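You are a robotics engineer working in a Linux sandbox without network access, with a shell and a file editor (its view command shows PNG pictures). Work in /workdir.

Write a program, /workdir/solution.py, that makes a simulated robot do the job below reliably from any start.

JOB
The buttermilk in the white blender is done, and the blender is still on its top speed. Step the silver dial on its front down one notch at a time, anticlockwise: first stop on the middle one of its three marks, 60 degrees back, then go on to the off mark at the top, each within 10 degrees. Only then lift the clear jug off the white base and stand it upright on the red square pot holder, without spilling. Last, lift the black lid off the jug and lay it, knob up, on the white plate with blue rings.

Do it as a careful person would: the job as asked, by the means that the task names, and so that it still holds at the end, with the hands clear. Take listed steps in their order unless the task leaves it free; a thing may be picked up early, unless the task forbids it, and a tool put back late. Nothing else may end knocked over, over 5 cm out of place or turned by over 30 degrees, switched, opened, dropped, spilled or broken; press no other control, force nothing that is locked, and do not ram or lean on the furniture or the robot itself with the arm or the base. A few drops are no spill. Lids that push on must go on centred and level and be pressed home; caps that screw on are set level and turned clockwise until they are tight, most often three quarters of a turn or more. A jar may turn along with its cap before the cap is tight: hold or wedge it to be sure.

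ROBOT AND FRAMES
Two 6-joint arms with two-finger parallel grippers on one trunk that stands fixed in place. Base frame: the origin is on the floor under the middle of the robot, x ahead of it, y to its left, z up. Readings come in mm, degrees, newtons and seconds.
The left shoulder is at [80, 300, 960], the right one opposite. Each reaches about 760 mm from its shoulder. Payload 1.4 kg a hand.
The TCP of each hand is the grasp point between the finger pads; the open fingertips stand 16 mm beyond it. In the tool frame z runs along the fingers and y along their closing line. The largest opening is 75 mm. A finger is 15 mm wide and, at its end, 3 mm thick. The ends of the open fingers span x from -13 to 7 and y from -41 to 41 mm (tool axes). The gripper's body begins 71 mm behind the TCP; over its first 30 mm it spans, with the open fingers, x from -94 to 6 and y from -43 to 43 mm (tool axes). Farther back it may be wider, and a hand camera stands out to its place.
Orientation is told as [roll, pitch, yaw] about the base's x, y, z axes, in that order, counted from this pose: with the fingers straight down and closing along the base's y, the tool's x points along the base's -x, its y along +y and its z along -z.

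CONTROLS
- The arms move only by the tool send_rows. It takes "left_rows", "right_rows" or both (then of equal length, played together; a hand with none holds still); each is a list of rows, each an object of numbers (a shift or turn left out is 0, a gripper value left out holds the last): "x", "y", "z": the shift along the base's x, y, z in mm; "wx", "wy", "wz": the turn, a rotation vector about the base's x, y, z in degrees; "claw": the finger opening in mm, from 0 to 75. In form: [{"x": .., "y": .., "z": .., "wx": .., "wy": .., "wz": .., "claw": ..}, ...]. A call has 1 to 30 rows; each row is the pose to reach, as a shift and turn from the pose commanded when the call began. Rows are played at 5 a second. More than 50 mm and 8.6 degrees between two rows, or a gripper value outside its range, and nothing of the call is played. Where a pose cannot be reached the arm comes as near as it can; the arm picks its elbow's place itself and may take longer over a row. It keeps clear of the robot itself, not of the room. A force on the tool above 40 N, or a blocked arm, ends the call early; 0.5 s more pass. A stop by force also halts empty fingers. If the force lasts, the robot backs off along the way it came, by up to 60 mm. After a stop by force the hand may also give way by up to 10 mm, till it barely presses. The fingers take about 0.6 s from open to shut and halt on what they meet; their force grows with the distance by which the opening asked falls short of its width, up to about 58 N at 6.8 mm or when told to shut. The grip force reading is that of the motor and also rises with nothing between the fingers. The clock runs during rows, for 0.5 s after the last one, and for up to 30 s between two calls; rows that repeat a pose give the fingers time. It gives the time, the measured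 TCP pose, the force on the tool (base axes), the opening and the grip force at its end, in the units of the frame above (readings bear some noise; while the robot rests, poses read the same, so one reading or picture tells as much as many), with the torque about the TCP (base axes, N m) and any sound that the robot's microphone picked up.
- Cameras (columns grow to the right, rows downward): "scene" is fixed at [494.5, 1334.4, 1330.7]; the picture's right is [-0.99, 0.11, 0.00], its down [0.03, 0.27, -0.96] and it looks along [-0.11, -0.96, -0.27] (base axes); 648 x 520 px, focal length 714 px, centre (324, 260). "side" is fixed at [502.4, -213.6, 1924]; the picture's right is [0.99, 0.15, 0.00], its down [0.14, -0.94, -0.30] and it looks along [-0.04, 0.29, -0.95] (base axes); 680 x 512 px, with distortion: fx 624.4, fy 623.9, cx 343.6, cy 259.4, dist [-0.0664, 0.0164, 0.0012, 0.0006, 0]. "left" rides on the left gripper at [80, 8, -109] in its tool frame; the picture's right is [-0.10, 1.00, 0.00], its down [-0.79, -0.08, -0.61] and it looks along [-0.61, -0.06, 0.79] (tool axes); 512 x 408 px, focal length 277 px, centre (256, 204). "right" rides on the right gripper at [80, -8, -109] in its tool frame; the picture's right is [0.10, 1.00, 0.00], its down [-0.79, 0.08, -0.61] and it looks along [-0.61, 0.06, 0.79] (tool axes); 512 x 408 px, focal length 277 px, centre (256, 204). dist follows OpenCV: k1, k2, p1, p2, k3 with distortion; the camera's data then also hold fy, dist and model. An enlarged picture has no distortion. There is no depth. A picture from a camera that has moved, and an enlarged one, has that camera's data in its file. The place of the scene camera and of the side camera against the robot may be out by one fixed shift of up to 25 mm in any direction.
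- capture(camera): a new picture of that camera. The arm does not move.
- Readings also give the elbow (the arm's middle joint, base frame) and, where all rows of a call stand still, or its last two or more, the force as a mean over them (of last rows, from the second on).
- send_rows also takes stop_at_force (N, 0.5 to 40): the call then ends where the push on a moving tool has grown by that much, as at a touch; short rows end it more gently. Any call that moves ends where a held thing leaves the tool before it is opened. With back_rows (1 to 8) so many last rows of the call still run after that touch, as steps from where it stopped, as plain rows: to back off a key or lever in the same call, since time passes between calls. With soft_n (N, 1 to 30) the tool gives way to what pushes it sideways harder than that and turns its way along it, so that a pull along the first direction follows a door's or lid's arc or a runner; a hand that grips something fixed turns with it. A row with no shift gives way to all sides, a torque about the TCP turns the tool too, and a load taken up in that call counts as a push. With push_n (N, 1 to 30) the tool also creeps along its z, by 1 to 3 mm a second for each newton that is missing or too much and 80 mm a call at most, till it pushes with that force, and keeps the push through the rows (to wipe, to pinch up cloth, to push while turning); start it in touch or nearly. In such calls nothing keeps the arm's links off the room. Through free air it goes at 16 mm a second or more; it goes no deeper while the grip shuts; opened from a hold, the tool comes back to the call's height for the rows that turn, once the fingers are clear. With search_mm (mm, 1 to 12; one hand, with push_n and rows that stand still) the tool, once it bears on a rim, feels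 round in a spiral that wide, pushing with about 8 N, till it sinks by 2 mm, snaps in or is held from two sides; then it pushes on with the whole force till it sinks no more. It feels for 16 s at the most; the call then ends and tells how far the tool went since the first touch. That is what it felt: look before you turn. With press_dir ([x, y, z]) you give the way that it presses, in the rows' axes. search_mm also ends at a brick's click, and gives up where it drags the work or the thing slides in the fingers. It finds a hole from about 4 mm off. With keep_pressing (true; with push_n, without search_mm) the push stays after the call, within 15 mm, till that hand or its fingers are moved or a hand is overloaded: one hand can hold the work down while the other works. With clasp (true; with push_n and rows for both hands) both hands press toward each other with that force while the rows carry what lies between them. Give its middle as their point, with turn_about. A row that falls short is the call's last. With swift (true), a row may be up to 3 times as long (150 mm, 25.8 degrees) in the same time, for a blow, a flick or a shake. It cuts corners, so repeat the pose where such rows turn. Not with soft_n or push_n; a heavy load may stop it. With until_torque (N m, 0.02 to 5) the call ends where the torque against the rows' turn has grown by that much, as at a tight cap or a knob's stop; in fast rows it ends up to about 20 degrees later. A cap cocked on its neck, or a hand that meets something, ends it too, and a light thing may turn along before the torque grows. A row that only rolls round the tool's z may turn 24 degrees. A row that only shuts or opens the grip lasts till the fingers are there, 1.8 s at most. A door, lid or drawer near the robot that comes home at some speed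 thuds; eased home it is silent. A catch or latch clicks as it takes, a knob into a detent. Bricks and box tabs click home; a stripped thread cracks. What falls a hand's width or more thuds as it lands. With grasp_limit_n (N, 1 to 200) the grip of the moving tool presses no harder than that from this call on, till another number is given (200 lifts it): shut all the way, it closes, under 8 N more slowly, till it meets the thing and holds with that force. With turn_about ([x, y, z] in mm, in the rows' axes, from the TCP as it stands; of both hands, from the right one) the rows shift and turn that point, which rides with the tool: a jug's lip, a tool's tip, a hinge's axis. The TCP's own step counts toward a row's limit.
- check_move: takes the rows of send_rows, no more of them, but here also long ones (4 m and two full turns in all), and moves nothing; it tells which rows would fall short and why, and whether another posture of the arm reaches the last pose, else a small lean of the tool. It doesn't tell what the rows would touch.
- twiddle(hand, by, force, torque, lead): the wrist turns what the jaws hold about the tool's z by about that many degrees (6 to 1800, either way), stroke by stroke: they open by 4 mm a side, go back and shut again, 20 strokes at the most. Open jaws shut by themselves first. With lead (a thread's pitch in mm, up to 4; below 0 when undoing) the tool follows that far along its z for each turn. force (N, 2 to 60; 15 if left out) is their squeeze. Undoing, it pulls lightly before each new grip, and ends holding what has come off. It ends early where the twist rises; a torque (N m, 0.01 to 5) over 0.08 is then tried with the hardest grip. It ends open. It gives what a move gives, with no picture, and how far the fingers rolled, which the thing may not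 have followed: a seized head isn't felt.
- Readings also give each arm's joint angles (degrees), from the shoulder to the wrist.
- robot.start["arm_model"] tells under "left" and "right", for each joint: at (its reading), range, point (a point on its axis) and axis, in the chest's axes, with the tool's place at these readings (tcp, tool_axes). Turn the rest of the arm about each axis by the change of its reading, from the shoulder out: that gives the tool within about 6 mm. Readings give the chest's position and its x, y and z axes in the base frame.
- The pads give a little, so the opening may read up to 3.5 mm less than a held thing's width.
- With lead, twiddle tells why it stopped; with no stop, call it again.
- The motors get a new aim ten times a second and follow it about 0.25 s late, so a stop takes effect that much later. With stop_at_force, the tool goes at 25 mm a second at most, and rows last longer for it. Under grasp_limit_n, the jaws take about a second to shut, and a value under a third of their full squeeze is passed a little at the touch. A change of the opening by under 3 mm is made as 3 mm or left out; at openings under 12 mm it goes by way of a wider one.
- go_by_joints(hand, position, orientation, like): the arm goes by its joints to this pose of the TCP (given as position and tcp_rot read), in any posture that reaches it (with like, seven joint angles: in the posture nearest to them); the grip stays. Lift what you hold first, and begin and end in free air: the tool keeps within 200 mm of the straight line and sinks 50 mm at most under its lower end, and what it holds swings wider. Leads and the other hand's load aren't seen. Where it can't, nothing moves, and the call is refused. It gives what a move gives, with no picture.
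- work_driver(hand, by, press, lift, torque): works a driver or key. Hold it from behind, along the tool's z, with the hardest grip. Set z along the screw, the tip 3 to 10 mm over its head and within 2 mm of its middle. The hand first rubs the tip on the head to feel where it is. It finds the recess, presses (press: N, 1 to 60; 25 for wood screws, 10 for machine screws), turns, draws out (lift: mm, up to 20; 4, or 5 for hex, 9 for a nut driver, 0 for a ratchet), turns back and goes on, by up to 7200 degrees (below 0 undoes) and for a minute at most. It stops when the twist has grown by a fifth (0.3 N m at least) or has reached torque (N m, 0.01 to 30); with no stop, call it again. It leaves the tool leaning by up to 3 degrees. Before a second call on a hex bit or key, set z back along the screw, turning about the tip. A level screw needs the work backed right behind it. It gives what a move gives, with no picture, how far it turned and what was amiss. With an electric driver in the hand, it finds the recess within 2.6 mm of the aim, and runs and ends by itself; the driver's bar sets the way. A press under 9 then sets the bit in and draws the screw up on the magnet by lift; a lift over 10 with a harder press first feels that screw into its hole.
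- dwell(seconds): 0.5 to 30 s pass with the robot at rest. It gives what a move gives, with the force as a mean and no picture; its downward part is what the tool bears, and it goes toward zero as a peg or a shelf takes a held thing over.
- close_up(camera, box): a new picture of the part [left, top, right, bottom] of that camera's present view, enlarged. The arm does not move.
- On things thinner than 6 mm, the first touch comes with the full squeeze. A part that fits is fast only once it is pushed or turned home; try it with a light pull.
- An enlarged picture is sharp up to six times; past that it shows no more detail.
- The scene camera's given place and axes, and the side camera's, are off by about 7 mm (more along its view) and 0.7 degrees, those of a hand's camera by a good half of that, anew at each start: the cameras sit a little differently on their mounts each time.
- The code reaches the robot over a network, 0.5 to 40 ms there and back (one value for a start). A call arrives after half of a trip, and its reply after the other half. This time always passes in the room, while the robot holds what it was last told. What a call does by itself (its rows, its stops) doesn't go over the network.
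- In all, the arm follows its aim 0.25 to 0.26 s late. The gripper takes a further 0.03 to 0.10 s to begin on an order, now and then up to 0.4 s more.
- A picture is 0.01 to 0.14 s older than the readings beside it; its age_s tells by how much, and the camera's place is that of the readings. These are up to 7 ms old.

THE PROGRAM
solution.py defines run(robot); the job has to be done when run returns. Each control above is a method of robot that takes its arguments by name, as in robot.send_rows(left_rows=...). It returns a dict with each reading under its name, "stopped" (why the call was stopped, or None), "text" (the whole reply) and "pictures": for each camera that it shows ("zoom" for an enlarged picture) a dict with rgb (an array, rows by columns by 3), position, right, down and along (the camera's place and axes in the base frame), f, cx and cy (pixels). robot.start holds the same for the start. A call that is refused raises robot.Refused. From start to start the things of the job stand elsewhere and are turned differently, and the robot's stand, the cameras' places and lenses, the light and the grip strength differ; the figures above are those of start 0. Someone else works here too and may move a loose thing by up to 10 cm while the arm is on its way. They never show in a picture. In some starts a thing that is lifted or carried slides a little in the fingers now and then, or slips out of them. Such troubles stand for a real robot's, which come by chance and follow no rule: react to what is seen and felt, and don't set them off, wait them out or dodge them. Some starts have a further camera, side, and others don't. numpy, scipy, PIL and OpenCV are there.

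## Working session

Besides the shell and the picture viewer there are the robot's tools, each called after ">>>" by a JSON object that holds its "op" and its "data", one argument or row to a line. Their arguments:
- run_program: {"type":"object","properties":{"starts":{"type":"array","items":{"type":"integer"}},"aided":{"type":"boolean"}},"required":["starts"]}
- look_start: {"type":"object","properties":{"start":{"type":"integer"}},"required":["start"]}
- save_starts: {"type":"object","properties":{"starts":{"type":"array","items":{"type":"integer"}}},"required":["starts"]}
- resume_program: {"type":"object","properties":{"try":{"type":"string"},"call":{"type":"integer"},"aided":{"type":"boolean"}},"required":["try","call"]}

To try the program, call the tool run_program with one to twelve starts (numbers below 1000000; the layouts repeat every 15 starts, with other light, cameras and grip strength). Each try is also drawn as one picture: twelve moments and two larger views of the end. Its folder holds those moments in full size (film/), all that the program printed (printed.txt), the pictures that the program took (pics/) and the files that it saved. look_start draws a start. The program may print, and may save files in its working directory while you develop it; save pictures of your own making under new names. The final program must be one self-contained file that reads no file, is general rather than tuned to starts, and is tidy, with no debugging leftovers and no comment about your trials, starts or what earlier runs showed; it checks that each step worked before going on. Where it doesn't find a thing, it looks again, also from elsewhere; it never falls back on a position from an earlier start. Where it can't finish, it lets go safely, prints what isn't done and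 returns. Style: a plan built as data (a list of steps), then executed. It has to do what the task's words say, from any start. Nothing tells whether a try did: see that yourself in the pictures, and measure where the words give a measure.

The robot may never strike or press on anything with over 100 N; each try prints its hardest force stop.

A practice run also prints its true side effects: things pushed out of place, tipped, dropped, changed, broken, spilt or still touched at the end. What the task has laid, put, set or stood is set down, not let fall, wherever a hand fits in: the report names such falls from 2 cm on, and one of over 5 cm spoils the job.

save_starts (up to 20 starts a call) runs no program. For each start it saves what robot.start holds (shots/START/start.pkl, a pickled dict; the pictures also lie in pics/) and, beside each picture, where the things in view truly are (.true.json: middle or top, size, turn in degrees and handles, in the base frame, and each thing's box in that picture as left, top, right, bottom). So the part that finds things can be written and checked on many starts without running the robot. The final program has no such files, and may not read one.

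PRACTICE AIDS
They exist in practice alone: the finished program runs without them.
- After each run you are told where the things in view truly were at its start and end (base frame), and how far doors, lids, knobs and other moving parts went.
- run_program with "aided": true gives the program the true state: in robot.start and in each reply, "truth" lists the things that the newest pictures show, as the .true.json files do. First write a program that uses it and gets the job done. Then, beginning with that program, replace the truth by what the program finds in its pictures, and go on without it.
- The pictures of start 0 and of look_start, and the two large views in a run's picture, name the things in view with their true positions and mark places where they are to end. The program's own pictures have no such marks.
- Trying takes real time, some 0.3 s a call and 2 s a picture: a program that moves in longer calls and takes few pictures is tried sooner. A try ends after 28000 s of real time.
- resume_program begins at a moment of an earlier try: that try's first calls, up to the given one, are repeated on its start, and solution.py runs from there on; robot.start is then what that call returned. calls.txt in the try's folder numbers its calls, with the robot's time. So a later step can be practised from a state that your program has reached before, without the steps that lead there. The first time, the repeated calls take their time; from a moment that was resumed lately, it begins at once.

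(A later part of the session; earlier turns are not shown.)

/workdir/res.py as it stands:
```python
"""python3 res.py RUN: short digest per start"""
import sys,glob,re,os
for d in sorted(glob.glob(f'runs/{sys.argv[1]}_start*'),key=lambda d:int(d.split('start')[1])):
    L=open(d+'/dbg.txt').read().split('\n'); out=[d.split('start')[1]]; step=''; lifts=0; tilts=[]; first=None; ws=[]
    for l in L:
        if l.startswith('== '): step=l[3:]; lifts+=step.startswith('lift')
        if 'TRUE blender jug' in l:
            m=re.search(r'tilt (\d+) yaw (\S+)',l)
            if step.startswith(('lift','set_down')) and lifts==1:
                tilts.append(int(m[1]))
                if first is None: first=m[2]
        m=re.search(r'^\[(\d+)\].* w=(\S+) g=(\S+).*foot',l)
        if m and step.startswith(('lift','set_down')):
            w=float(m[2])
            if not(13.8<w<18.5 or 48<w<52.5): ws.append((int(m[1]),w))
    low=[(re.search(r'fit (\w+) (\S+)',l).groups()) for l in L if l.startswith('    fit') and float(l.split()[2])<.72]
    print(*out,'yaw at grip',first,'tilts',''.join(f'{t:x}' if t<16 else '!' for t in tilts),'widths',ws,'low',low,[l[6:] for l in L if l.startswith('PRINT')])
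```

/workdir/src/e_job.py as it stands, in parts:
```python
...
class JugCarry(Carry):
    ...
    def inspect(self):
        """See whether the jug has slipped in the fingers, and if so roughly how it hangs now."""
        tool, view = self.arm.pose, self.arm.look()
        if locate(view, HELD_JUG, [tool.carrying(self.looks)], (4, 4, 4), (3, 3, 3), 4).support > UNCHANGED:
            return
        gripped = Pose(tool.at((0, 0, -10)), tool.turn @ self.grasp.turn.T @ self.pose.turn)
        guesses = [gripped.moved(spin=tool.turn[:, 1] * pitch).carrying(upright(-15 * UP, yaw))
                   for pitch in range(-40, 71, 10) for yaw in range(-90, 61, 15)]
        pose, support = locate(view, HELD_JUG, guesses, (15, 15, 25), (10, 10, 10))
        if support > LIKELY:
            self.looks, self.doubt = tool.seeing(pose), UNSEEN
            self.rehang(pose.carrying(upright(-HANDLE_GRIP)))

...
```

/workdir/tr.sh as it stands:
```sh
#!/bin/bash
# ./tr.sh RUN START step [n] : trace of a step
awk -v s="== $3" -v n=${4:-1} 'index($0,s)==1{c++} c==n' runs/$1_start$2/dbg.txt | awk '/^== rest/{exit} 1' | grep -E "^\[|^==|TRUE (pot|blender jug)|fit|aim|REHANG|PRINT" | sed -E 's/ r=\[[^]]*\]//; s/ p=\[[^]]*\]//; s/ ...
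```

>>> {"op": "run_program", "data": {
  "starts": [83,84,85,86,87,88,89,90,91,92,93,94]
}}

```text
start 83: the program ran to its end; ended at 230 s after 203 calls; force stops 0; side effects: none; picture: runs/052_start83/film.png
truly, at the start (base frame, mm): mixer grinder speed dial middle [577.0, -10.0, 885.0], turned to 120.0 degrees (shut 0.0, open 120.0); blender jug middle [670.0, -35.0, 1053.0], turned -90.0 degrees; pot holder middle [480.0, 150.0, 806.0], turned -90.0 degrees; blender lid middle [670.0, -10.0, 1162.0], turned -90.0 degrees; dinner plate middle [300.0, 396.0, 812.0], turned 1.0 degrees; tongs middle [515.0, 475.0, 815.0], turned -87.0 degrees; chilli middle [450.0, -50.0, 810.0], turned -80.0 degrees; chilli middle [485.0, -50.0, 810.0], turned -88.0 degrees; dish cloth middle [303.0, 47.0, 801.0], its own corners [[224.0, 132.0, 801.0], [219.0, -27.0, 801.0], [378.0, -34.0, 801.0], [383.0, 125.0, 801.0]], 100% lying open; top right drawers drawer middle [441.0, 100.0, 688.0], slid to 0.0 (shut 0.0, open 475.0); chilli middle [520.0, -50.0, 810.0], turned -96.0 degrees; oil spoon middle [565.0, 550.0, 807.0], turned 82.0 degrees; kitchen scale tare button middle [694.0, 140.0, 819.0], slid to -0.0 (shut 0.0, open 2.0); oil jar middle [722.0, 487.0, 874.0], turned -72.0 degrees; lid middle [722.0, 487.0, 940.0], turned -72.0 degrees; wooden spatula middle [687.0, 556.0, 869.0], turned -178.0 degrees
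truly, at the end (base frame, mm): mixer grinder speed dial middle [577.0, -10.0, 885.0], turned to 0.4 degrees (shut 0.0, open 120.0); blender jug middle [480.0, 134.0, 913.0], turned -80.0 degrees; pot holder middle [483.0, 153.0, 806.0], turned -90.0 degrees; blender lid middle [297.0, 397.0, 822.0], turned -1.0 degrees; dinner plate middle [300.0, 396.0, 812.0], turned 0.0 degrees; tongs middle [515.0, 475.0, 815.0], turned -87.0 degrees; dish cloth middle [303.0, 47.0, 801.0], its own corners [[224.0, 132.0, 801.0], [219.0, -27.0, 801.0], [378.0, -34.0, 801.0], [383.0, 125.0, 801.0]], 100% lying open; chilli middle [450.0, -50.0, 810.0], turned -80.0 degrees; chilli middle [485.0, -50.0, 810.0], turned -88.0 degrees; chilli middle [520.0, -50.0, 810.0], turned -96.0 degrees; lid middle [722.0, 487.0, 940.0], turned -72.0 degrees
truly, parts that move: mixer grinder speed dial turns from 0 (shut) to 120 (open) degrees: 120 at the start, 0.4 to 120 on the way, 0.4 at the end; top right drawers drawer slides from 0 (shut) to 475 (open) mm: 0 at the start, 0 to 0 on the way, 0 at the end; kitchen scale tare button slides from 0 (shut) to 2 (open) mm: -0 at the start, -0 to -0 on the way, -0 at the end; mixer grinder drive turns from 0 (shut) to 180 (open) degrees: 123879 at the start, 123879 to 123879 on the way, 123879 at the end
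Looking again: the pot holder has been moved.
Done.

start 84: the program ran to its end; ended at 224 s after 196 calls; force stops 0; side effects: none; picture: runs/052_start84/film.png
truly, at the start (base frame, mm): mixer grinder speed dial middle [577.0, -60.0, 885.0], turned to 120.0 degrees (shut 0.0, open 120.0); blender jug middle [670.0, -85.0, 1053.0], turned -90.0 degrees; pot holder middle [508.0, 133.0, 806.0], turned 85.0 degrees; blender lid middle [670.0, -60.0, 1162.0], turned -90.0 degrees; dinner plate middle [313.0, 403.0, 812.0], turned 11.0 degrees; tongs middle [515.0, 425.0, 815.0], turned -87.0 degrees; chilli middle [450.0, -100.0, 810.0], turned -80.0 degrees; chilli middle [485.0, -100.0, 810.0], turned -88.0 degrees; chilli middle [520.0, -100.0, 810.0], turned -96.0 degrees; oil spoon middle [565.0, 500.0, 807.0], turned 82.0 degrees; dish cloth middle [303.0, -3.0, 801.0], its own corners [[224.0, 82.0, 801.0], [219.0, -77.0, 801.0], [378.0, -84.0, 801.0], [383.0, 75.0, 801.0]], 100% lying open; wooden spatula middle [687.0, 506.0, 869.0], turned -178.0 degrees; lid middle [722.0, 437.0, 940.0], turned -72.0 degrees; mixer grinder middle [670.0, -60.0, 875.0], turned -90.0 degrees; kitchen scale tare button middle [694.0, 90.0, 819.0], slid to -0.0 (shut 0.0, open 2.0); steel oil bowl middle [688.0, 534.0, 831.0], turned -90.0 degrees
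truly, at the end (base frame, mm): mixer grinder speed dial middle [577.0, -60.0, 885.0], turned to 0.0 degrees (shut 0.0, open 120.0); blender jug middle [524.0, 108.0, 912.0], turned -103.0 degrees; pot holder middle [512.0, 137.0, 806.0], turned 86.0 degrees; blender lid middle [318.0, 409.0, 822.0], turned -32.0 degrees; dinner plate middle [313.0, 403.0, 812.0], turned 11.0 degrees; tongs middle [515.0, 425.0, 815.0], turned -87.0 degrees; chilli middle [450.0, -100.0, 810.0], turned -80.0 degrees; chilli middle [485.0, -100.0, 810.0], turned -88.0 degrees; chilli middle [520.0, -100.0, 810.0], turned -96.0 degrees; lid middle [722.0, 437.0, 940.0], turned -72.0 degrees; oil spoon middle [565.0, 500.0, 807.0], turned 82.0 degrees; dish cloth middle [303.0, -3.0, 801.0], its own corners [[224.0, 82.0, 801.0], [219.0, -77.0, 801.0], [378.0, -84.0, 801.0], [383.0, 75.0, 801.0]], 100% lying open
truly, parts that move: mixer grinder speed dial turns from 0 (shut) to 120 (open) degrees: 120 at the start, 0 to 120 on the way, 0 at the end; kitchen scale tare button slides from 0 (shut) to 2 (open) mm: -0 at the start, -0 to -0 on the way, -0 at the end; spice rack drawer slides from 0 (shut) to 70 (open) mm: 0 at the start, 0 to 0 on the way, 0 at the end; mixer grinder drive turns from 0 (shut) to 180 (open) degrees: 137593 at the start, 137593 to 137593 on the way, 137593 at the end
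Done.

start 85: the program ran to its end; ended at 220 s after 194 calls; force stops 0; side effects: none; picture: runs/052_start85/film.png
truly, at the start (base frame, mm): mixer grinder speed dial middle [577.0, -60.0, 885.0], turned to 120.0 degrees (shut 0.0, open 120.0); blender jug middle [670.0, -85.0, 1053.0], turned -90.0 degrees; pot holder middle [521.0, 151.0, 806.0], turned 91.0 degrees; blender lid middle [670.0, -60.0, 1162.0], turned -90.0 degrees; dinner plate middle [319.0, 403.0, 812.0], turned -177.0 degrees; tongs middle [515.0, 425.0, 815.0], turned -87.0 degrees; chilli middle [450.0, -100.0, 810.0], turned -80.0 degrees; chilli middle [485.0, -100.0, 810.0], turned -88.0 degrees; chilli middle [520.0, -100.0, 810.0], turned -96.0 degrees; oil spoon middle [565.0, 500.0, 807.0], turned 82.0 degrees; top right drawers drawer middle [441.0, 50.0, 688.0], slid to 0.0 (shut 0.0, open 475.0); dish cloth middle [303.0, -3.0, 801.0], its own corners [[224.0, 82.0, 801.0], [219.0, -77.0, 801.0], [378.0, -84.0, 801.0], [383.0, 75.0, 801.0]], 100% lying open; oil jar middle [722.0, 437.0, 874.0], turned -72.0 degrees; lid middle [722.0, 437.0, 940.0], turned -72.0 degrees; wooden spatula middle [687.0, 506.0, 869.0], turned -178.0 degrees; mixer grinder middle [670.0, -60.0, 875.0], turned -90.0 degrees
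truly, at the end (base frame, mm): mixer grinder speed dial middle [577.0, -60.0, 885.0], turned to 0.0 degrees (shut 0.0, open 120.0); blender jug middle [544.0, 130.0, 912.0], turned -90.0 degrees; pot holder middle [526.0, 157.0, 806.0], turned 92.0 degrees; blender lid middle [326.0, 405.0, 822.0], turned -11.0 degrees; dinner plate middle [319.0, 403.0, 812.0], turned -177.0 degrees; tongs middle [515.0, 425.0, 815.0], turned -87.0 degrees; chilli middle [450.0, -100.0, 810.0], turned -80.0 degrees; chilli middle [485.0, -100.0, 810.0], turned -88.0 degrees; chilli middle [520.0, -100.0, 810.0], turned -96.0 degrees; oil spoon middle [565.0, 500.0, 807.0], turned 82.0 degrees; lid middle [722.0, 437.0, 940.0], turned -72.0 degrees; dish cloth middle [303.0, -3.0, 801.0], its own corners [[224.0, 82.0, 801.0], [219.0, -77.0, 801.0], [378.0, -84.0, 801.0], [383.0, 75.0, 801.0]], 100% lying open; mixer grinder drive middle [670.0, -60.0, 946.0], turned to 123430.3 degrees (shut 0.0, open 180.0)
truly, parts that move: mixer grinder speed dial turns from 0 (shut) to 120 (open) degrees: 120 at the start, 0 to 120 on the way, 0 at the end; top right drawers drawer slides from 0 (shut) to 475 (open) mm: 0 at the start, 0 to 0 on the way, 0 at the end; kitchen scale tare button slides from 0 (shut) to 2 (open) mm: -0 at the start, -0 to -0 on the way, -0 at the end; mixer grinder drive turns from 0 (shut) to 180 (open) degrees: 123430 at the start, 123430 to 123430 on the way, 123430 at the end
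Done.

start 86: the program ran to its end; ended at 216 s after 186 calls; force stops 0; side effects: none; picture: runs/052_start86/film.png
truly, at the start (base frame, mm): mixer grinder speed dial middle [577.0, -60.0, 885.0], turned to 120.0 degrees (shut 0.0, open 120.0); blender jug middle [670.0, -85.0, 1053.0], turned -90.0 degrees; pot holder middle [480.0, 100.0, 806.0], turned -90.0 degrees; blender lid middle [670.0, -60.0, 1162.0], turned -90.0 degrees; dinner plate middle [334.0, 324.0, 812.0], turned 87.0 degrees; tongs middle [515.0, 425.0, 815.0], turned -87.0 degrees; chilli middle [450.0, -100.0, 810.0], turned -80.0 degrees; chilli middle [485.0, -100.0, 810.0], turned -88.0 degrees; chilli middle [520.0, -100.0, 810.0], turned -96.0 degrees; cinnamon jar middle [685.0, 305.0, 923.0], turned 180.0 degrees; oil spoon middle [565.0, 500.0, 807.0], turned 82.0 degrees; lid middle [685.0, 305.0, 957.0], turned 180.0 degrees; dish cloth middle [303.0, -3.0, 801.0], its own corners [[224.0, 82.0, 801.0], [219.0, -77.0, 801.0], [378.0, -84.0, 801.0], [383.0, 75.0, 801.0]], 100% lying open; top right drawers drawer middle [441.0, 50.0, 688.0], slid to 0.0 (shut 0.0, open 475.0); paprika jar middle [690.0, 305.0, 1045.0], turned 180.0 degrees; lid middle [690.0, 305.0, 1079.0], turned 180.0 degrees
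truly, at the end (base frame, mm): mixer grinder speed dial middle [577.0, -60.0, 885.0], turned to 0.0 degrees (shut 0.0, open 120.0); blender jug middle [496.0, 85.0, 913.0], turned -54.0 degrees; pot holder middle [488.0, 105.0, 806.0], turned -89.0 degrees; blender lid middle [338.0, 327.0, 822.0], turned -24.0 degrees; dinner plate middle [334.0, 324.0, 812.0], turned 87.0 degrees; lid middle [690.0, 305.0, 1079.0], turned 180.0 degrees; paprika jar middle [690.0, 305.0, 1045.0], turned 180.0 degrees; tongs middle [515.0, 425.0, 815.0], turned -87.0 degrees; lid middle [685.0, 305.0, 957.0], turned 180.0 degrees; chilli middle [450.0, -100.0, 810.0], turned -80.0 degrees; chilli middle [485.0, -100.0, 810.0], turned -88.0 degrees; cinnamon jar middle [685.0, 305.0, 923.0], turned 180.0 degrees; chilli middle [520.0, -100.0, 810.0], turned -96.0 degrees; oil spoon middle [565.0, 500.0, 807.0], turned 82.0 degrees; lid middle [722.0, 437.0, 940.0], turned -72.0 degrees; dish cloth middle [303.0, -3.0, 801.0], its own corners [[224.0, 82.0, 801.0], [219.0, -77.0, 801.0], [378.0, -84.0, 801.0], [383.0, 75.0, 801.0]], 100% lying open
truly, parts that move: mixer grinder speed dial turns from 0 (shut) to 120 (open) degrees: 120 at the start, 0 to 120 on the way, 0 at the end; top right drawers drawer slides from 0 (shut) to 475 (open) mm: 0 at the start, 0 to 0 on the way, 0 at the end; kitchen scale tare button slides from 0 (shut) to 2 (open) mm: -0 at the start, -0 to -0 on the way, -0 at the end; second right drawers drawer slides from 0 (shut) to 475 (open) mm: 0 at the start, 0 to 0 on the way, 0 at the end; mixer grinder drive turns from 0 (shut) to 180 (open) degrees: 129927 at the start, 129927 to 129927 on the way, 129927 at the end
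Done.

start 87: the program ran to its end; ended at 210 s after 189 calls; force stops 0; side effects: none; picture: runs/052_start87/film.png
truly, at the start (base frame, mm): mixer grinder speed dial middle [577.0, -60.0, 885.0], turned to 120.0 degrees (shut 0.0, open 120.0); blender jug middle [670.0, -85.0, 1053.0], turned -90.0 degrees; pot holder middle [479.0, 63.0, 806.0], turned 100.0 degrees; blender lid middle [670.0, -60.0, 1162.0], turned -90.0 degrees; dinner plate middle [309.0, 328.0, 812.0], turned -83.0 degrees; tongs middle [515.0, 425.0, 815.0], turned -87.0 degrees; chilli middle [450.0, -100.0, 810.0], turned -80.0 degrees; chilli middle [485.0, -100.0, 810.0], turned -88.0 degrees; chilli middle [520.0, -100.0, 810.0], turned -96.0 degrees; cinnamon jar middle [685.0, 305.0, 923.0], turned 180.0 degrees; oil spoon middle [565.0, 500.0, 807.0], turned 82.0 degrees; lid middle [685.0, 305.0, 957.0], turned 180.0 degrees; top right drawers drawer middle [441.0, 50.0, 688.0], slid to 0.0 (shut 0.0, open 475.0); dish cloth middle [303.0, -3.0, 801.0], its own corners [[224.0, 82.0, 801.0], [219.0, -77.0, 801.0], [378.0, -84.0, 801.0], [383.0, 75.0, 801.0]], 100% lying open; paprika jar middle [690.0, 305.0, 1045.0], turned 180.0 degrees; lid middle [690.0, 305.0, 1079.0], turned 180.0 degrees
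truly, at the end (base frame, mm): mixer grinder speed dial middle [577.0, -60.0, 885.0], turned to 0.3 degrees (shut 0.0, open 120.0); blender jug middle [508.0, 46.0, 912.0], turned -77.0 degrees; pot holder middle [484.0, 66.0, 806.0], turned 100.0 degrees; blender lid middle [316.0, 326.0, 822.0], turned -80.0 degrees; dinner plate middle [309.0, 328.0, 812.0], turned -83.0 degrees; lid middle [690.0, 305.0, 1079.0], turned 180.0 degrees; paprika jar middle [690.0, 305.0, 1045.0], turned 180.0 degrees; tongs middle [515.0, 425.0, 815.0], turned -87.0 degrees; lid middle [685.0, 305.0, 957.0], turned 180.0 degrees; chilli middle [450.0, -100.0, 810.0], turned -80.0 degrees; chilli middle [485.0, -100.0, 810.0], turned -88.0 degrees; cinnamon jar middle [685.0, 305.0, 923.0], turned 180.0 degrees; chilli middle [520.0, -100.0, 810.0], turned -96.0 degrees; oil spoon middle [565.0, 500.0, 807.0], turned 82.0 degrees; lid middle [722.0, 437.0, 940.0], turned -72.0 degrees; dish cloth middle [303.0, -3.0, 801.0], its own corners [[224.0, 82.0, 801.0], [219.0, -77.0, 801.0], [378.0, -84.0, 801.0], [383.0, 75.0, 801.0]], 100% lying open
truly, parts that move: mixer grinder speed dial turns from 0 (shut) to 120 (open) degrees: 120 at the start, 0.3 to 120 on the way, 0.3 at the end; top right drawers drawer slides from 0 (shut) to 475 (open) mm: 0 at the start, 0 to 0 on the way, 0 at the end; kitchen scale tare button slides from 0 (shut) to 2 (open) mm: -0 at the start, -0 to -0 on the way, -0 at the end; second right drawers drawer slides from 0 (shut) to 475 (open) mm: 0 at the start, 0 to 0 on the way, 0 at the end; mixer grinder drive turns from 0 (shut) to 180 (open) degrees: 124131 at the start, 124131 to 124131 on the way, 124131 at the end; right pot cupboard door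 turns from 0 (shut) to 108 (open) degrees: 0 at the start, 0 to 0 on the way, 0 at the end
Done.

start 88: the program ran to its end; ended at 217 s after 196 calls; force stops 0; side effects: none; picture: runs/052_start88/film.png
truly, at the start (base frame, mm): mixer grinder speed dial middle [577.0, -60.0, 885.0], turned to 120.0 degrees (shut 0.0, open 120.0); blender jug middle [670.0, -85.0, 1053.0], turned -90.0 degrees; pot holder middle [480.0, 100.0, 806.0], turned -90.0 degrees; blender lid middle [670.0, -60.0, 1162.0], turned -90.0 degrees; dinner plate middle [318.0, 343.0, 812.0], turned 96.0 degrees; tongs middle [515.0, 425.0, 815.0], turned -87.0 degrees; chilli middle [450.0, -100.0, 810.0], turned -80.0 degrees; chilli middle [485.0, -100.0, 810.0], turned -88.0 degrees; chilli middle [520.0, -100.0, 810.0], turned -96.0 degrees; cinnamon jar middle [685.0, 305.0, 923.0], turned 180.0 degrees; oil spoon middle [565.0, 500.0, 807.0], turned 82.0 degrees; lid middle [685.0, 305.0, 957.0], turned 180.0 degrees; dish cloth middle [303.0, -3.0, 801.0], its own corners [[224.0, 82.0, 801.0], [219.0, -77.0, 801.0], [378.0, -84.0, 801.0], [383.0, 75.0, 801.0]], 100% lying open; paprika jar middle [690.0, 305.0, 1045.0], turned 180.0 degrees; oil jar middle [722.0, 437.0, 874.0], turned -72.0 degrees; lid middle [690.0, 305.0, 1079.0], turned 180.0 degrees
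truly, at the end (base frame, mm): mixer grinder speed dial middle [577.0, -60.0, 885.0], turned to 0.4 degrees (shut 0.0, open 120.0); blender jug middle [492.0, 87.0, 913.0], turned -53.0 degrees; pot holder middle [484.0, 103.0, 806.0], turned -90.0 degrees; blender lid middle [319.0, 346.0, 822.0], turned -5.0 degrees; dinner plate middle [318.0, 343.0, 812.0], turned 96.0 degrees; tongs middle [515.0, 425.0, 815.0], turned -87.0 degrees; lid middle [690.0, 305.0, 1079.0], turned 180.0 degrees; paprika jar middle [690.0, 305.0, 1045.0], turned 180.0 degrees; lid middle [685.0, 305.0, 957.0], turned 180.0 degrees; cinnamon jar middle [685.0, 305.0, 923.0], turned 180.0 degrees; chilli middle [450.0, -100.0, 810.0], turned -80.0 degrees; chilli middle [485.0, -100.0, 810.0], turned -88.0 degrees; chilli middle [520.0, -100.0, 810.0], turned -96.0 degrees; oil spoon middle [565.0, 500.0, 807.0], turned 82.0 degrees; lid middle [722.0, 437.0, 940.0], turned -72.0 degrees; lid middle [780.0, 305.0, 1079.0], turned -180.0 degrees
truly, parts that move: mixer grinder speed dial turns from 0 (shut) to 120 (open) degrees: 120 at the start, 0.4 to 120 on the way, 0.4 at the end; kitchen scale tare button slides from 0 (shut) to 2 (open) mm: -0 at the start, -0 to -0 on the way, -0 at the end; mixer grinder drive turns from 0 (shut) to 180 (open) degrees: 129447 at the start, 129447 to 129447 on the way, 129447 at the end
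Done.

start 89: the program ran to its end; ended at 213 s after 190 calls; force stops 0; side effects: none; picture: runs/052_start89/film.png
truly, at the start (base frame, mm): mixer grinder speed dial middle [577.0, -10.0, 885.0], turned to 120.0 degrees (shut 0.0, open 120.0); blender jug middle [670.0, -35.0, 1053.0], turned -90.0 degrees; pot holder middle [472.0, 119.0, 806.0], turned -90.0 degrees; blender lid middle [670.0, -10.0, 1162.0], turned -90.0 degrees; dinner plate middle [319.0, 387.0, 812.0], turned 94.0 degrees; tongs middle [515.0, 475.0, 815.0], turned -87.0 degrees; chilli middle [450.0, -50.0, 810.0], turned -80.0 degrees; chilli middle [485.0, -50.0, 810.0], turned -88.0 degrees; chilli middle [520.0, -50.0, 810.0], turned -96.0 degrees; dish cloth middle [303.0, 47.0, 801.0], its own corners [[224.0, 132.0, 801.0], [219.0, -27.0, 801.0], [378.0, -34.0, 801.0], [383.0, 125.0, 801.0]], 100% lying open; top right drawers drawer middle [441.0, 100.0, 688.0], slid to 0.0 (shut 0.0, open 475.0); oil spoon middle [565.0, 550.0, 807.0], turned 82.0 degrees; kitchen scale tare button middle [694.0, 140.0, 819.0], slid to -0.0 (shut 0.0, open 2.0); oil jar middle [722.0, 487.0, 874.0], turned -72.0 degrees; lid middle [722.0, 487.0, 940.0], turned -72.0 degrees; wooden spatula middle [687.0, 556.0, 869.0], turned -178.0 degrees
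truly, at the end (base frame, mm): mixer grinder speed dial middle [577.0, -10.0, 885.0], turned to 0.3 degrees (shut 0.0, open 120.0); blender jug middle [484.0, 106.0, 913.0], turned -64.0 degrees; pot holder middle [481.0, 126.0, 806.0], turned -90.0 degrees; blender lid middle [324.0, 390.0, 822.0], turned -27.0 degrees; dinner plate middle [319.0, 387.0, 812.0], turned 94.0 degrees; tongs middle [515.0, 475.0, 815.0], turned -87.0 degrees; chilli middle [450.0, -50.0, 810.0], turned -80.0 degrees; dish cloth middle [303.0, 47.0, 801.0], its own corners [[224.0, 132.0, 801.0], [219.0, -27.0, 801.0], [378.0, -34.0, 801.0], [383.0, 125.0, 801.0]], 100% lying open; chilli middle [485.0, -50.0, 810.0], turned -88.0 degrees; chilli middle [520.0, -50.0, 810.0], turned -96.0 degrees
truly, parts that move: mixer grinder speed dial turns from 0 (shut) to 120 (open) degrees: 120 at the start, 0.3 to 120 on the way, 0.3 at the end; top right drawers drawer slides from 0 (shut) to 475 (open) mm: 0 at the start, 0 to 0 on the way, 0 at the end; kitchen scale tare button slides from 0 (shut) to 2 (open) mm: -0 at the start, -0 to -0 on the way, -0 at the end; mixer grinder drive turns from 0 (shut) to 180 (open) degrees: 127755 at the start, 127755 to 127755 on the way, 127755 at the end
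Done.

start 90: the program ran to its end; ended at 215 s after 191 calls; force stops 0; side effects: none; picture: runs/052_start90/film.png
truly, at the start (base frame, mm): mixer grinder speed dial middle [577.0, -60.0, 885.0], turned to 120.0 degrees (shut 0.0, open 120.0); blender jug middle [670.0, -85.0, 1053.0], turned -90.0 degrees; pot holder middle [480.0, 100.0, 806.0], turned -90.0 degrees; blender lid middle [670.0, -60.0, 1162.0], turned -90.0 degrees; dinner plate middle [320.0, 349.0, 812.0], turned -87.0 degrees; tongs middle [515.0, 425.0, 815.0], turned -87.0 degrees; chilli middle [450.0, -100.0, 810.0], turned -80.0 degrees; chilli middle [485.0, -100.0, 810.0], turned -88.0 degrees; chilli middle [520.0, -100.0, 810.0], turned -96.0 degrees; oil spoon middle [565.0, 500.0, 807.0], turned 82.0 degrees; dish cloth middle [303.0, -3.0, 801.0], its own corners [[224.0, 82.0, 801.0], [219.0, -77.0, 801.0], [378.0, -84.0, 801.0], [383.0, 75.0, 801.0]], 100% lying open; oil jar middle [722.0, 437.0, 874.0], turned -72.0 degrees; lid middle [722.0, 437.0, 940.0], turned -72.0 degrees; wooden spatula middle [687.0, 506.0, 869.0], turned -178.0 degrees; mixer grinder middle [670.0, -60.0, 875.0], turned -90.0 degrees; turmeric jar middle [765.0, 305.0, 923.0], turned 180.0 degrees
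truly, at the end (base frame, mm): mixer grinder speed dial middle [577.0, -60.0, 885.0], turned to 0.3 degrees (shut 0.0, open 120.0); blender jug middle [483.0, 79.0, 913.0], turned -73.0 degrees; pot holder middle [484.0, 104.0, 806.0], turned -89.0 degrees; blender lid middle [326.0, 353.0, 822.0], turned -42.0 degrees; dinner plate middle [320.0, 349.0, 812.0], turned -87.0 degrees; tongs middle [515.0, 425.0, 815.0], turned -87.0 degrees; chilli middle [450.0, -100.0, 810.0], turned -80.0 degrees; chilli middle [485.0, -100.0, 810.0], turned -88.0 degrees; chilli middle [520.0, -100.0, 810.0], turned -96.0 degrees; oil spoon middle [565.0, 500.0, 807.0], turned 82.0 degrees; lid middle [722.0, 437.0, 940.0], turned -72.0 degrees; dish cloth middle [303.0, -3.0, 801.0], its own corners [[224.0, 82.0, 801.0], [219.0, -77.0, 801.0], [378.0, -84.0, 801.0], [383.0, 75.0, 801.0]], 100% lying open; mixer grinder drive middle [670.0, -60.0, 946.0], turned to 124140.7 degrees (shut 0.0, open 180.0)
truly, parts that move: mixer grinder speed dial turns from 0 (shut) to 120 (open) degrees: 120 at the start, 0.3 to 120 on the way, 0.3 at the end; kitchen scale tare button slides from 0 (shut) to 2 (open) mm: -0 at the start, -0 to -0 on the way, -0 at the end; second right drawers drawer slides from 0 (shut) to 475 (open) mm: 0 at the start, 0 to 0 on the way, 0 at the end; mixer grinder drive turns from 0 (shut) to 180 (open) degrees: 124141 at the start, 124141 to 124141 on the way, 124141 at the end; right pot cupboard door turns from 0 (shut) to 108 (open) degrees: 0 at the start, 0 to 0 on the way, 0 at the end
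Done.

start 91: the program ran to its end; ended at 218 s after 193 calls; force stops 0; side effects: none; picture: runs/052_start91/film.png
truly, at the start (base frame, mm): mixer grinder speed dial middle [627.0, -10.0, 885.0], turned to 120.0 degrees (shut 0.0, open 120.0); blender jug middle [720.0, -35.0, 1053.0], turned -90.0 degrees; pot holder middle [530.0, 150.0, 806.0], turned -90.0 degrees; blender lid middle [720.0, -10.0, 1162.0], turned -90.0 degrees; dinner plate middle [357.0, 383.0, 812.0], turned 6.0 degrees; tongs middle [565.0, 475.0, 815.0], turned -87.0 degrees; dish cloth middle [353.0, 47.0, 801.0], its own corners [[274.0, 132.0, 801.0], [269.0, -27.0, 801.0], [428.0, -34.0, 801.0], [433.0, 125.0, 801.0]], 100% lying open; chilli middle [500.0, -50.0, 810.0], turned -80.0 degrees; chilli middle [535.0, -50.0, 810.0], turned -88.0 degrees; top right drawers drawer middle [491.0, 100.0, 688.0], slid to 0.0 (shut 0.0, open 475.0); chilli middle [570.0, -50.0, 810.0], turned -96.0 degrees; cinnamon jar middle [735.0, 355.0, 923.0], turned 180.0 degrees; lid middle [735.0, 355.0, 957.0], turned 180.0 degrees; oil spoon middle [615.0, 550.0, 807.0], turned 82.0 degrees; paprika jar middle [740.0, 355.0, 1045.0], turned 180.0 degrees; kitchen scale tare button middle [744.0, 140.0, 819.0], slid to -0.0 (shut 0.0, open 2.0)
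truly, at the end (base frame, mm): mixer grinder speed dial middle [627.0, -10.0, 885.0], turned to 0.0 degrees (shut 0.0, open 120.0); blender jug middle [532.0, 133.0, 913.0], turned -63.0 degrees; pot holder middle [534.0, 153.0, 806.0], turned -90.0 degrees; blender lid middle [359.0, 384.0, 822.0], turned -24.0 degrees; dinner plate middle [357.0, 383.0, 812.0], turned 6.0 degrees; lid middle [740.0, 355.0, 1079.0], turned 180.0 degrees; tongs middle [565.0, 475.0, 815.0], turned -87.0 degrees; dish cloth middle [353.0, 47.0, 801.0], its own corners [[274.0, 132.0, 801.0], [269.0, -27.0, 801.0], [428.0, -34.0, 801.0], [433.0, 125.0, 801.0]], 100% lying open; paprika jar middle [740.0, 355.0, 1045.0], turned 180.0 degrees; chilli middle [500.0, -50.0, 810.0], turned -80.0 degrees; lid middle [735.0, 355.0, 957.0], turned 180.0 degrees; chilli middle [535.0, -50.0, 810.0], turned -88.0 degrees; cinnamon jar middle [735.0, 355.0, 923.0], turned 180.0 degrees
truly, parts that move: mixer grinder speed dial turns from 0 (shut) to 120 (open) degrees: 120 at the start, 0 to 120 on the way, 0 at the end; top right drawers drawer slides from 0 (shut) to 475 (open) mm: 0 at the start, 0 to 0 on the way, 0 at the end; kitchen scale tare button slides from 0 (shut) to 2 (open) mm: -0 at the start, -0 to -0 on the way, -0 at the end; mixer grinder drive turns from 0 (shut) to 180 (open) degrees: 131062 at the start, 131062 to 131062 on the way, 131062 at the end
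Done.

start 92: the program ran to its end; ended at 217 s after 187 calls; force stops 0; side effects: none; picture: runs/052_start92/film.png
truly, at the start (base frame, mm): mixer grinder speed dial middle [627.0, -60.0, 885.0], turned to 120.0 degrees (shut 0.0, open 120.0); blender jug middle [720.0, -85.0, 1053.0], turned -90.0 degrees; pot holder middle [620.0, 142.0, 806.0], turned 92.0 degrees; blender lid middle [720.0, -60.0, 1162.0], turned -90.0 degrees; dinner plate middle [384.0, 348.0, 812.0], turned 89.0 degrees; tongs middle [565.0, 425.0, 815.0], turned -87.0 degrees; chilli middle [500.0, -100.0, 810.0], turned -80.0 degrees; chilli middle [535.0, -100.0, 810.0], turned -88.0 degrees; chilli middle [570.0, -100.0, 810.0], turned -96.0 degrees; dish cloth middle [353.0, -3.0, 801.0], its own corners [[274.0, 82.0, 801.0], [269.0, -77.0, 801.0], [428.0, -84.0, 801.0], [433.0, 75.0, 801.0]], 100% lying open; oil spoon middle [615.0, 500.0, 807.0], turned 82.0 degrees; top right drawers drawer middle [491.0, 50.0, 688.0], slid to 0.0 (shut 0.0, open 475.0); cinnamon jar middle [735.0, 305.0, 923.0], turned 180.0 degrees; lid middle [735.0, 305.0, 957.0], turned 180.0 degrees; paprika jar middle [740.0, 305.0, 1045.0], turned 180.0 degrees; lid middle [740.0, 305.0, 1079.0], turned 180.0 degrees
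truly, at the end (base frame, mm): mixer grinder speed dial middle [627.0, -60.0, 885.0], turned to 0.2 degrees (shut 0.0, open 120.0); blender jug middle [647.0, 114.0, 912.0], turned -79.0 degrees; pot holder middle [623.0, 142.0, 806.0], turned 93.0 degrees; blender lid middle [386.0, 344.0, 822.0], turned -89.0 degrees; dinner plate middle [384.0, 348.0, 812.0], turned 89.0 degrees; tongs middle [565.0, 425.0, 815.0], turned -87.0 degrees; chilli middle [500.0, -100.0, 810.0], turned -80.0 degrees; lid middle [740.0, 305.0, 1079.0], turned 180.0 degrees; paprika jar middle [740.0, 305.0, 1045.0], turned 180.0 degrees; chilli middle [535.0, -100.0, 810.0], turned -88.0 degrees; lid middle [735.0, 305.0, 957.0], turned 180.0 degrees; chilli middle [570.0, -100.0, 810.0], turned -96.0 degrees; cinnamon jar middle [735.0, 305.0, 923.0], turned 180.0 degrees; dish cloth middle [353.0, -3.0, 801.0], its own corners [[274.0, 82.0, 801.0], [269.0, -77.0, 801.0], [428.0, -84.0, 801.0], [433.0, 75.0, 801.0]], 100% lying open
truly, parts that move: mixer grinder speed dial turns from 0 (shut) to 120 (open) degrees: 120 at the start, 0.2 to 120 on the way, 0.2 at the end; top right drawers drawer slides from 0 (shut) to 475 (open) mm: 0 at the start, 0 to 0 on the way, 0 at the end; kitchen scale tare button slides from 0 (shut) to 2 (open) mm: -0 at the start, -0 to -0 on the way, -0 at the end; second right drawers drawer slides from 0 (shut) to 475 (open) mm: 0 at the start, 0 to 0 on the way, 0 at the end; mixer grinder drive turns from 0 (shut) to 180 (open) degrees: 132819 at the start, 132819 to 132819 on the way, 132819 at the end
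Done.

start 93: the program ran to its end; ended at 239 s after 208 calls; force stops 0; side effects: none; picture: runs/052_start93/film.png
truly, at the start (base frame, mm): mixer grinder speed dial middle [577.0, -110.0, 885.0], turned to 120.0 degrees (shut 0.0, open 120.0); blender jug middle [670.0, -135.0, 1053.0], turned -90.0 degrees; pot holder middle [509.0, 65.0, 806.0], turned 96.0 degrees; blender lid middle [670.0, -110.0, 1162.0], turned -90.0 degrees; dinner plate middle [302.0, 303.0, 812.0], turned 177.0 degrees; tongs middle [515.0, 375.0, 815.0], turned -87.0 degrees; chilli middle [450.0, -150.0, 810.0], turned -80.0 degrees; chilli middle [485.0, -150.0, 810.0], turned -88.0 degrees; chilli middle [520.0, -150.0, 810.0], turned -96.0 degrees; oil spoon middle [565.0, 450.0, 807.0], turned 82.0 degrees; dish cloth middle [303.0, -53.0, 801.0], its own corners [[224.0, 32.0, 801.0], [219.0, -127.0, 801.0], [378.0, -134.0, 801.0], [383.0, 25.0, 801.0]], 100% lying open; cinnamon jar middle [685.0, 255.0, 923.0], turned 180.0 degrees; lid middle [685.0, 255.0, 957.0], turned 180.0 degrees; wooden spatula middle [687.0, 456.0, 869.0], turned -178.0 degrees; mixer grinder middle [670.0, -110.0, 875.0], turned -90.0 degrees; paprika jar middle [690.0, 255.0, 1045.0], turned 180.0 degrees
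truly, at the end (base frame, mm): mixer grinder speed dial middle [577.0, -110.0, 885.0], turned to 0.1 degrees (shut 0.0, open 120.0); blender jug middle [545.0, 49.0, 912.0], turned -92.0 degrees; pot holder middle [518.0, 71.0, 806.0], turned 98.0 degrees; blender lid middle [306.0, 309.0, 822.0], turned -26.0 degrees; dinner plate middle [302.0, 303.0, 812.0], turned 177.0 degrees; tongs middle [515.0, 375.0, 815.0], turned -87.0 degrees; lid middle [690.0, 255.0, 1079.0], turned 180.0 degrees; chilli middle [450.0, -150.0, 810.0], turned -80.0 degrees; paprika jar middle [690.0, 255.0, 1045.0], turned 180.0 degrees; chilli middle [485.0, -150.0, 810.0], turned -88.0 degrees; lid middle [685.0, 255.0, 957.0], turned 180.0 degrees; chilli middle [520.0, -150.0, 810.0], turned -96.0 degrees; cinnamon jar middle [685.0, 255.0, 923.0], turned 180.0 degrees; dish cloth middle [303.0, -53.0, 801.0], its own corners [[224.0, 32.0, 801.0], [219.0, -127.0, 801.0], [378.0, -134.0, 801.0], [383.0, 25.0, 801.0]], 100% lying open; oil spoon middle [565.0, 450.0, 807.0], turned 82.0 degrees; lid middle [722.0, 387.0, 940.0], turned -72.0 degrees
truly, parts that move: mixer grinder speed dial turns from 0 (shut) to 120 (open) degrees: 120 at the start, 0.1 to 120 on the way, 0.1 at the end; top right drawers drawer slides from 0 (shut) to 475 (open) mm: 0 at the start, 0 to 0 on the way, 0 at the end; kitchen scale tare button slides from 0 (shut) to 2 (open) mm: -0 at the start, -0 to -0 on the way, -0 at the end; mixer grinder drive turns from 0 (shut) to 180 (open) degrees: 119910 at the start, 119910 to 119910 on the way, 119910 at the end
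Done.

start 94: the program ran to its end; ended at 215 s after 190 calls; force stops 0; side effects: none; picture: runs/052_start94/film.png
truly, at the start (base frame, mm): mixer grinder speed dial middle [627.0, -110.0, 885.0], turned to 120.0 degrees (shut 0.0, open 120.0); blender jug middle [720.0, -135.0, 1053.0], turned -90.0 degrees; pot holder middle [530.0, 21.0, 806.0], turned 170.0 degrees; blender lid middle [720.0, -110.0, 1162.0], turned -90.0 degrees; dinner plate middle [390.0, 260.0, 812.0], turned -90.0 degrees; chilli middle [500.0, -150.0, 810.0], turned -80.0 degrees; tongs middle [565.0, 375.0, 815.0], turned -87.0 degrees; chilli middle [535.0, -150.0, 810.0], turned -88.0 degrees; chilli middle [570.0, -150.0, 810.0], turned -96.0 degrees; dish cloth middle [353.0, -53.0, 801.0], its own corners [[274.0, 32.0, 801.0], [269.0, -127.0, 801.0], [428.0, -134.0, 801.0], [433.0, 25.0, 801.0]], 100% lying open; oil spoon middle [615.0, 450.0, 807.0], turned 82.0 degrees; top right drawers drawer middle [491.0, 0.0, 688.0], slid to 0.0 (shut 0.0, open 475.0); mixer grinder middle [720.0, -110.0, 875.0], turned -90.0 degrees; chutney bowl middle [500.0, 650.0, 820.0], turned -90.0 degrees; wooden spatula middle [737.0, 456.0, 869.0], turned -178.0 degrees; oil jar middle [772.0, 387.0, 874.0], turned -72.0 degrees
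truly, at the end (base frame, mm): mixer grinder speed dial middle [627.0, -110.0, 885.0], turned to 0.1 degrees (shut 0.0, open 120.0); blender jug middle [540.0, 12.0, 913.0], turned -91.0 degrees; pot holder middle [539.0, 28.0, 806.0], turned 170.0 degrees; blender lid middle [396.0, 260.0, 822.0], turned -93.0 degrees; dinner plate middle [390.0, 260.0, 812.0], turned -90.0 degrees; chilli middle [500.0, -150.0, 810.0], turned -80.0 degrees; tongs middle [565.0, 375.0, 815.0], turned -87.0 degrees; chilli middle [535.0, -150.0, 810.0], turned -88.0 degrees; dish cloth middle [353.0, -53.0, 801.0], its own corners [[274.0, 32.0, 801.0], [269.0, -127.0, 801.0], [428.0, -134.0, 801.0], [433.0, 25.0, 801.0]], 100% lying open; chilli middle [570.0, -150.0, 810.0], turned -96.0 degrees; oil spoon middle [615.0, 450.0, 807.0], turned 82.0 degrees
truly, parts that move: mixer grinder speed dial turns from 0 (shut) to 120 (open) degrees: 120 at the start, 0.1 to 120 on the way, 0.1 at the end; top right drawers drawer slides from 0 (shut) to 475 (open) mm: 0 at the start, 0 to 0 on the way, 0 at the end; second right drawers drawer slides from 0 (shut) to 475 (open) mm: 0 at the start, 0 to 0 on the way, 0 at the end; kitchen scale tare button slides from 0 (shut) to 2 (open) mm: -0 at the start, -0 to -0 on the way, -0 at the end; tap spout turns from 0 (shut) to 60 (open) degrees: 0 at the start, 0 to 0 on the way, 0 at the end; mixer grinder drive turns from 0 (shut) to 180 (open) degrees: 122818 at the start, 122818 to 122818 on the way, 122818 at the end
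Done.
```

```bash
cd /workdir; python3 res.py 052 | sed 's/yaw at grip None tilts  //; s/HELD_JUG/H/g; s/COLLAR/C/g' | tr -d "',"; ./tr.sh 052 83 lift | grep -vE "^\[.* J " | head -50; grep -h "dial \[" runs/052_start*/dbg.txt | awk '{printf "%s ", $0} NR%6==0{print ""}' | sed 's/dial//g; s/  */ /g'
```

```text
83 widths [] low [(H 0.49) (POT_HOLDER 0.49) (H 0.53) (H 0.52) (H 0.52) (H 0.55) (C 0.64) (C 0.64) (C 0.55) (H 0.52) (C 0.65)] [Looking again: the pot holder has been moved. Done.]
84 widths [] low [(H 0.51) (H 0.51) (H 0.61) (C 0.71) (C 0.55) (C 0.65) (H 0.53)] [Done.]
85 widths [] low [(H 0.65) (H 0.56) (H 0.57) (C 0.49) (H 0.56) (LID_TOP 0.67)] [Done.]
86 widths [] low [(H 0.60) (H 0.55) (C 0.57) (H 0.54) (C 0.59) (H 0.55)] [Done.]
87 widths [] low [(TIPS 0.64) (H 0.54) (H 0.55) (H 0.56) (C 0.54) (H 0.54) (LID_TOP 0.70)] [Done.]
88 widths [] low [(H 0.61) (H 0.55) (C 0.38) (H 0.55) (C 0.60) (H 0.56)] [Done.]
89 widths [] low [(H 0.52) (H 0.52) (C 0.66) (C 0.59) (H 0.52) (C 0.64) (H 0.51)] [Done.]
90 widths [] low [(H 0.59) (H 0.59) (H 0.63) (C 0.69) (C 0.64) (H 0.61) (C 0.57) (C 0.62) (H 0.60)] [Done.]
91 widths [] low [(H 0.51) (H 0.51) (C 0.43) (C 0.70) (C 0.44) (C 0.26) (H 0.51) (C 0.46) (H 0.51) (C 0.66) (C 0.68)] [Done.]
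92 widths [] low [(H 0.53) (H 0.56) (H 0.54) (H 0.55) (C 0.62) (H 0.53) (LID_TOP 0.67)] [Done.]
93 widths [(84 25.2)] low [(H 0.46) (H 0.55) (H 0.55) (C 0.50) (C 0.61) (H 0.56) (C 0.53) (C 0.71) (H 0.46) (H 0.25) (H 0.64) (C 0.63) (C 0.42)] [Done.]
94 widths [] low [(H 0.66) (H 0.59) (H 0.55) (H 0.58) (C 0.49) (H 0.59) (LID_TOP 0.68)] [Done.]

== lift
[80] t=95.7 capture right
    fit HELD_JUG 0.49 at [ 643.3 -127.8 1110.8] moved [ 1.4 -1.1  0.8] rot [ -0.4 -14.9   7.2] 1.8s
== set_down
[91] t=105.4 close_up left
    fit POT_HOLDER 0.49 at [479.7 141.4 795.6] moved [ 7.9 -6.   0.2] rot [-0.  -1.1 -2.9] 0.5s
PRINT Looking again: the pot holder has been moved.
[93] t=106.7 capture right
    fit HELD_JUG 0.53 at [ 454.4   36.3 1148.6] moved [ 3.8 -0.5  2.8] rot [  0.2 -18.4   7.4] 0.5s
[94] t=108.0 go_by_joints left w=75.0 g=0.1 q=[ -6.7 -20.9 112.8  59.2  60.6 -41.8]
[95] t=109.0 dwell 
[96] t=109.0 capture left
    fit TIPS 0.97 at [ 322.2  277.6 1041.1] moved [0.9 3.3 2.8] rot [ 0.6 -3.   3.2] 0.4s
    fit POT_HOLDER 1.00 at [473.5 149.6 807.2] moved  rot [-0.4 -1.7 -2.8] 7.6s
[97] t=117.0 go_by_joints left w=75.0 g=0.1 q=[ -6.5 -20.7 112.8  59.2  61.6 -41.7]
[98] t=118.0 dwell 
[99] t=118.0 close_up left
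    fit POT_HOLDER 1.00 at [471.9 148.5 807.2] moved [-1.6 -1.1  0. ] rot [-0.  -1.2 -2.9] 0.6s
[101] t=119.4 capture right
    fit HELD_JUG 0.52 at [ 453.8   36.  1149.2] moved [ 3.6 -0.6  3.2] rot [  0.1 -18.4   7.6] 0.7s
[103] t=121.2 close_up left
    fit POT_HOLDER 1.00 at [471.9 148.4 807.2] moved [ 0.  -0.1  0. ] rot [-0.  -1.2 -2.9] 1.2s
[109] t=127.2 dwell 
[110] t=127.2 capture right
    fit HELD_JUG 0.52 at [ 460.2   35.8 1055.3] moved [ 3.4 -1.5  4.2] rot [  0.8 -16.3   6.9] 1.1s
[111] t=127.2 close_up left
    fit COLLAR 0.80 at [460.4 148.1 960.7] moved [-9.8 -1.7  8.4] rot [  1.1 -18.7   9. ] 0.7s
    fit COLLAR 0.81 at [460.9 147.6 960. ] moved [ 8.  -1.8  5.6] rot [  1.4 -18.3   9.1] 0.6s
    fit COLLAR 0.80 at [460.3 148.2 960.9] moved [-27.4  -2.1   8.3] rot [  1.1 -18.9   8.9] 0.5s
    fit COLLAR 0.81 at [460.9 147.7 959.8] moved [24.9 -1.2  0.9] rot [  1.6 -18.1   9.2] 1.1s
    fit COLLAR 0.80 at [460.2 148.3 961.1] moved [-44.8  -2.3   5.7] rot [  1.  -19.    8.8] 0.8s
    fit POT_HOLDER 1.00 at [472.  148.5 807.2] moved [0. 0. 0.] rot [-0.  -1.2 -2.9] 0.3s
    REHANG lean [2.3 0.7 0. ] |2| place [475.6 149.7 937.5] tcp in jug [  26.  -111.6  115.5] pivot [-2.1  4.6  2.3]
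[116] t=135.5 dwell 
[117] t=135.5 capture right
    fit HELD_JUG 0.55 at [476.9  38.7 968.9] moved [3.7 1.1 1.6] rot [  0.6 -10.4   7.2] 0.5s
[118] t=135.5 close_up left
    fit COLLAR 0.64 at [471.8 145.3 871.9] moved [ 3.5 -0.2 -1.2] rot [  1.5 -12.    8.7] 0.3s
    fit COLLAR 0.64 at [469.2 147.4 874.9] moved [17.6  2.2 -1.3] rot [  0.7 -12.4   8.6] 0.2s
    fit COLLAR 0.73 at [474.8 143.2 868.6] moved [-10.5  -2.6  -3.7] rot [  2.3 -11.7   9. ] 0.3s
    fit COLLAR 0.55 at [448.1 149.1 879.9] moved [12.7  4.2 -1.7] rot [-1.9  1.3  8.7] 0.2s
    fit COLLAR 0.74 at [479.9 139.7 863.1] moved [-22.3  -6.3 -10.8] rot [  3.8 -11.2   9.6] 0.3s
    fit POT_HOLDER 0.99 at [472.  148.5 807.3] moved [0.1 0.  0. ] rot [-0.  -1.2 -2.8] 0.3s
    REHANG lean [2.2 3.2 0. ] |4| place [479.1 149.5 851.1] tcp in jug [  26.  -111.6  115.5] pivot [-7.   4.3  1.6]
[127] t=144.9 dwell 
[128] t=144.9 capture right
    fit HELD_JUG 0.52 at [505.3  43.3 913.6] moved [4.  0.1 1.4] rot [2.6 1.7 7.3] 0.6s
[129] t=144.9 close_up left
    fit COLLAR 0.91 at [477.9 156.5 821.6] moved [ 2.   2.6 -0.5] rot [ 4.1 -0.4  8.8] 0.5s
 [120.5 20.5] [120. 19.5] [61. 17.] [60.5 14.8] [61. 18.3] [ 1. 13.9] 
 [120. 27.7] [120.5 17.9] [60.5 21.7] [60. 15.8] [60.5 23.5] [ 0. 22.5] 
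 [120.5 31.9] [120.5 17.3] [60.5 26.7] [60.5 22. ] [60.5 19.9] [ 0. 32.1] 
 [120.5 23.1] [119.5 15.6] [60.5 23.6] [60.5 17.8] [60.5 16.7] [ 0.5 23.8] 
 [120. 37.] [120. 21.9] [61. 35.1] [60.5 22.9] [61. 20.5] [ 0.5 32.2] 
 [120. 28.5] [120. 24.] [60.5 28.9] [60.5 18.5] [60.5 17.9] [ 1. 22.6] 
 [120.5 25.5] [120. 16.1] [61. 26.6] [61. 21.8] [61. 20.6] [ 1. 23.3] 
 [120. 30.1] [120. 23.7] [61. 16.9] [60.5 18.8] [60.5 18.9] [ 0.5 21.6] 
 [120. 25.8] [119.5 13.6] [60. 11.5] [60. 14.5] [60.5 13.4] [ 0. 15.9] 
 [119.5 13.4] [120. 8.3] [60. 16.5] [60.5 13.2] [60.5 14.8] [ 0.5 16.1] 
 [120. 20.3] [120.5 17.5] [60.5 23.3] [61. 18.9] [61. 20.] [ 0. 16.4] 
 [120. 33.1] [120.5 20.3] [60. 16.7] [60.5 15.9] [60.5 21.7] [ 0.5 14.5] 
```

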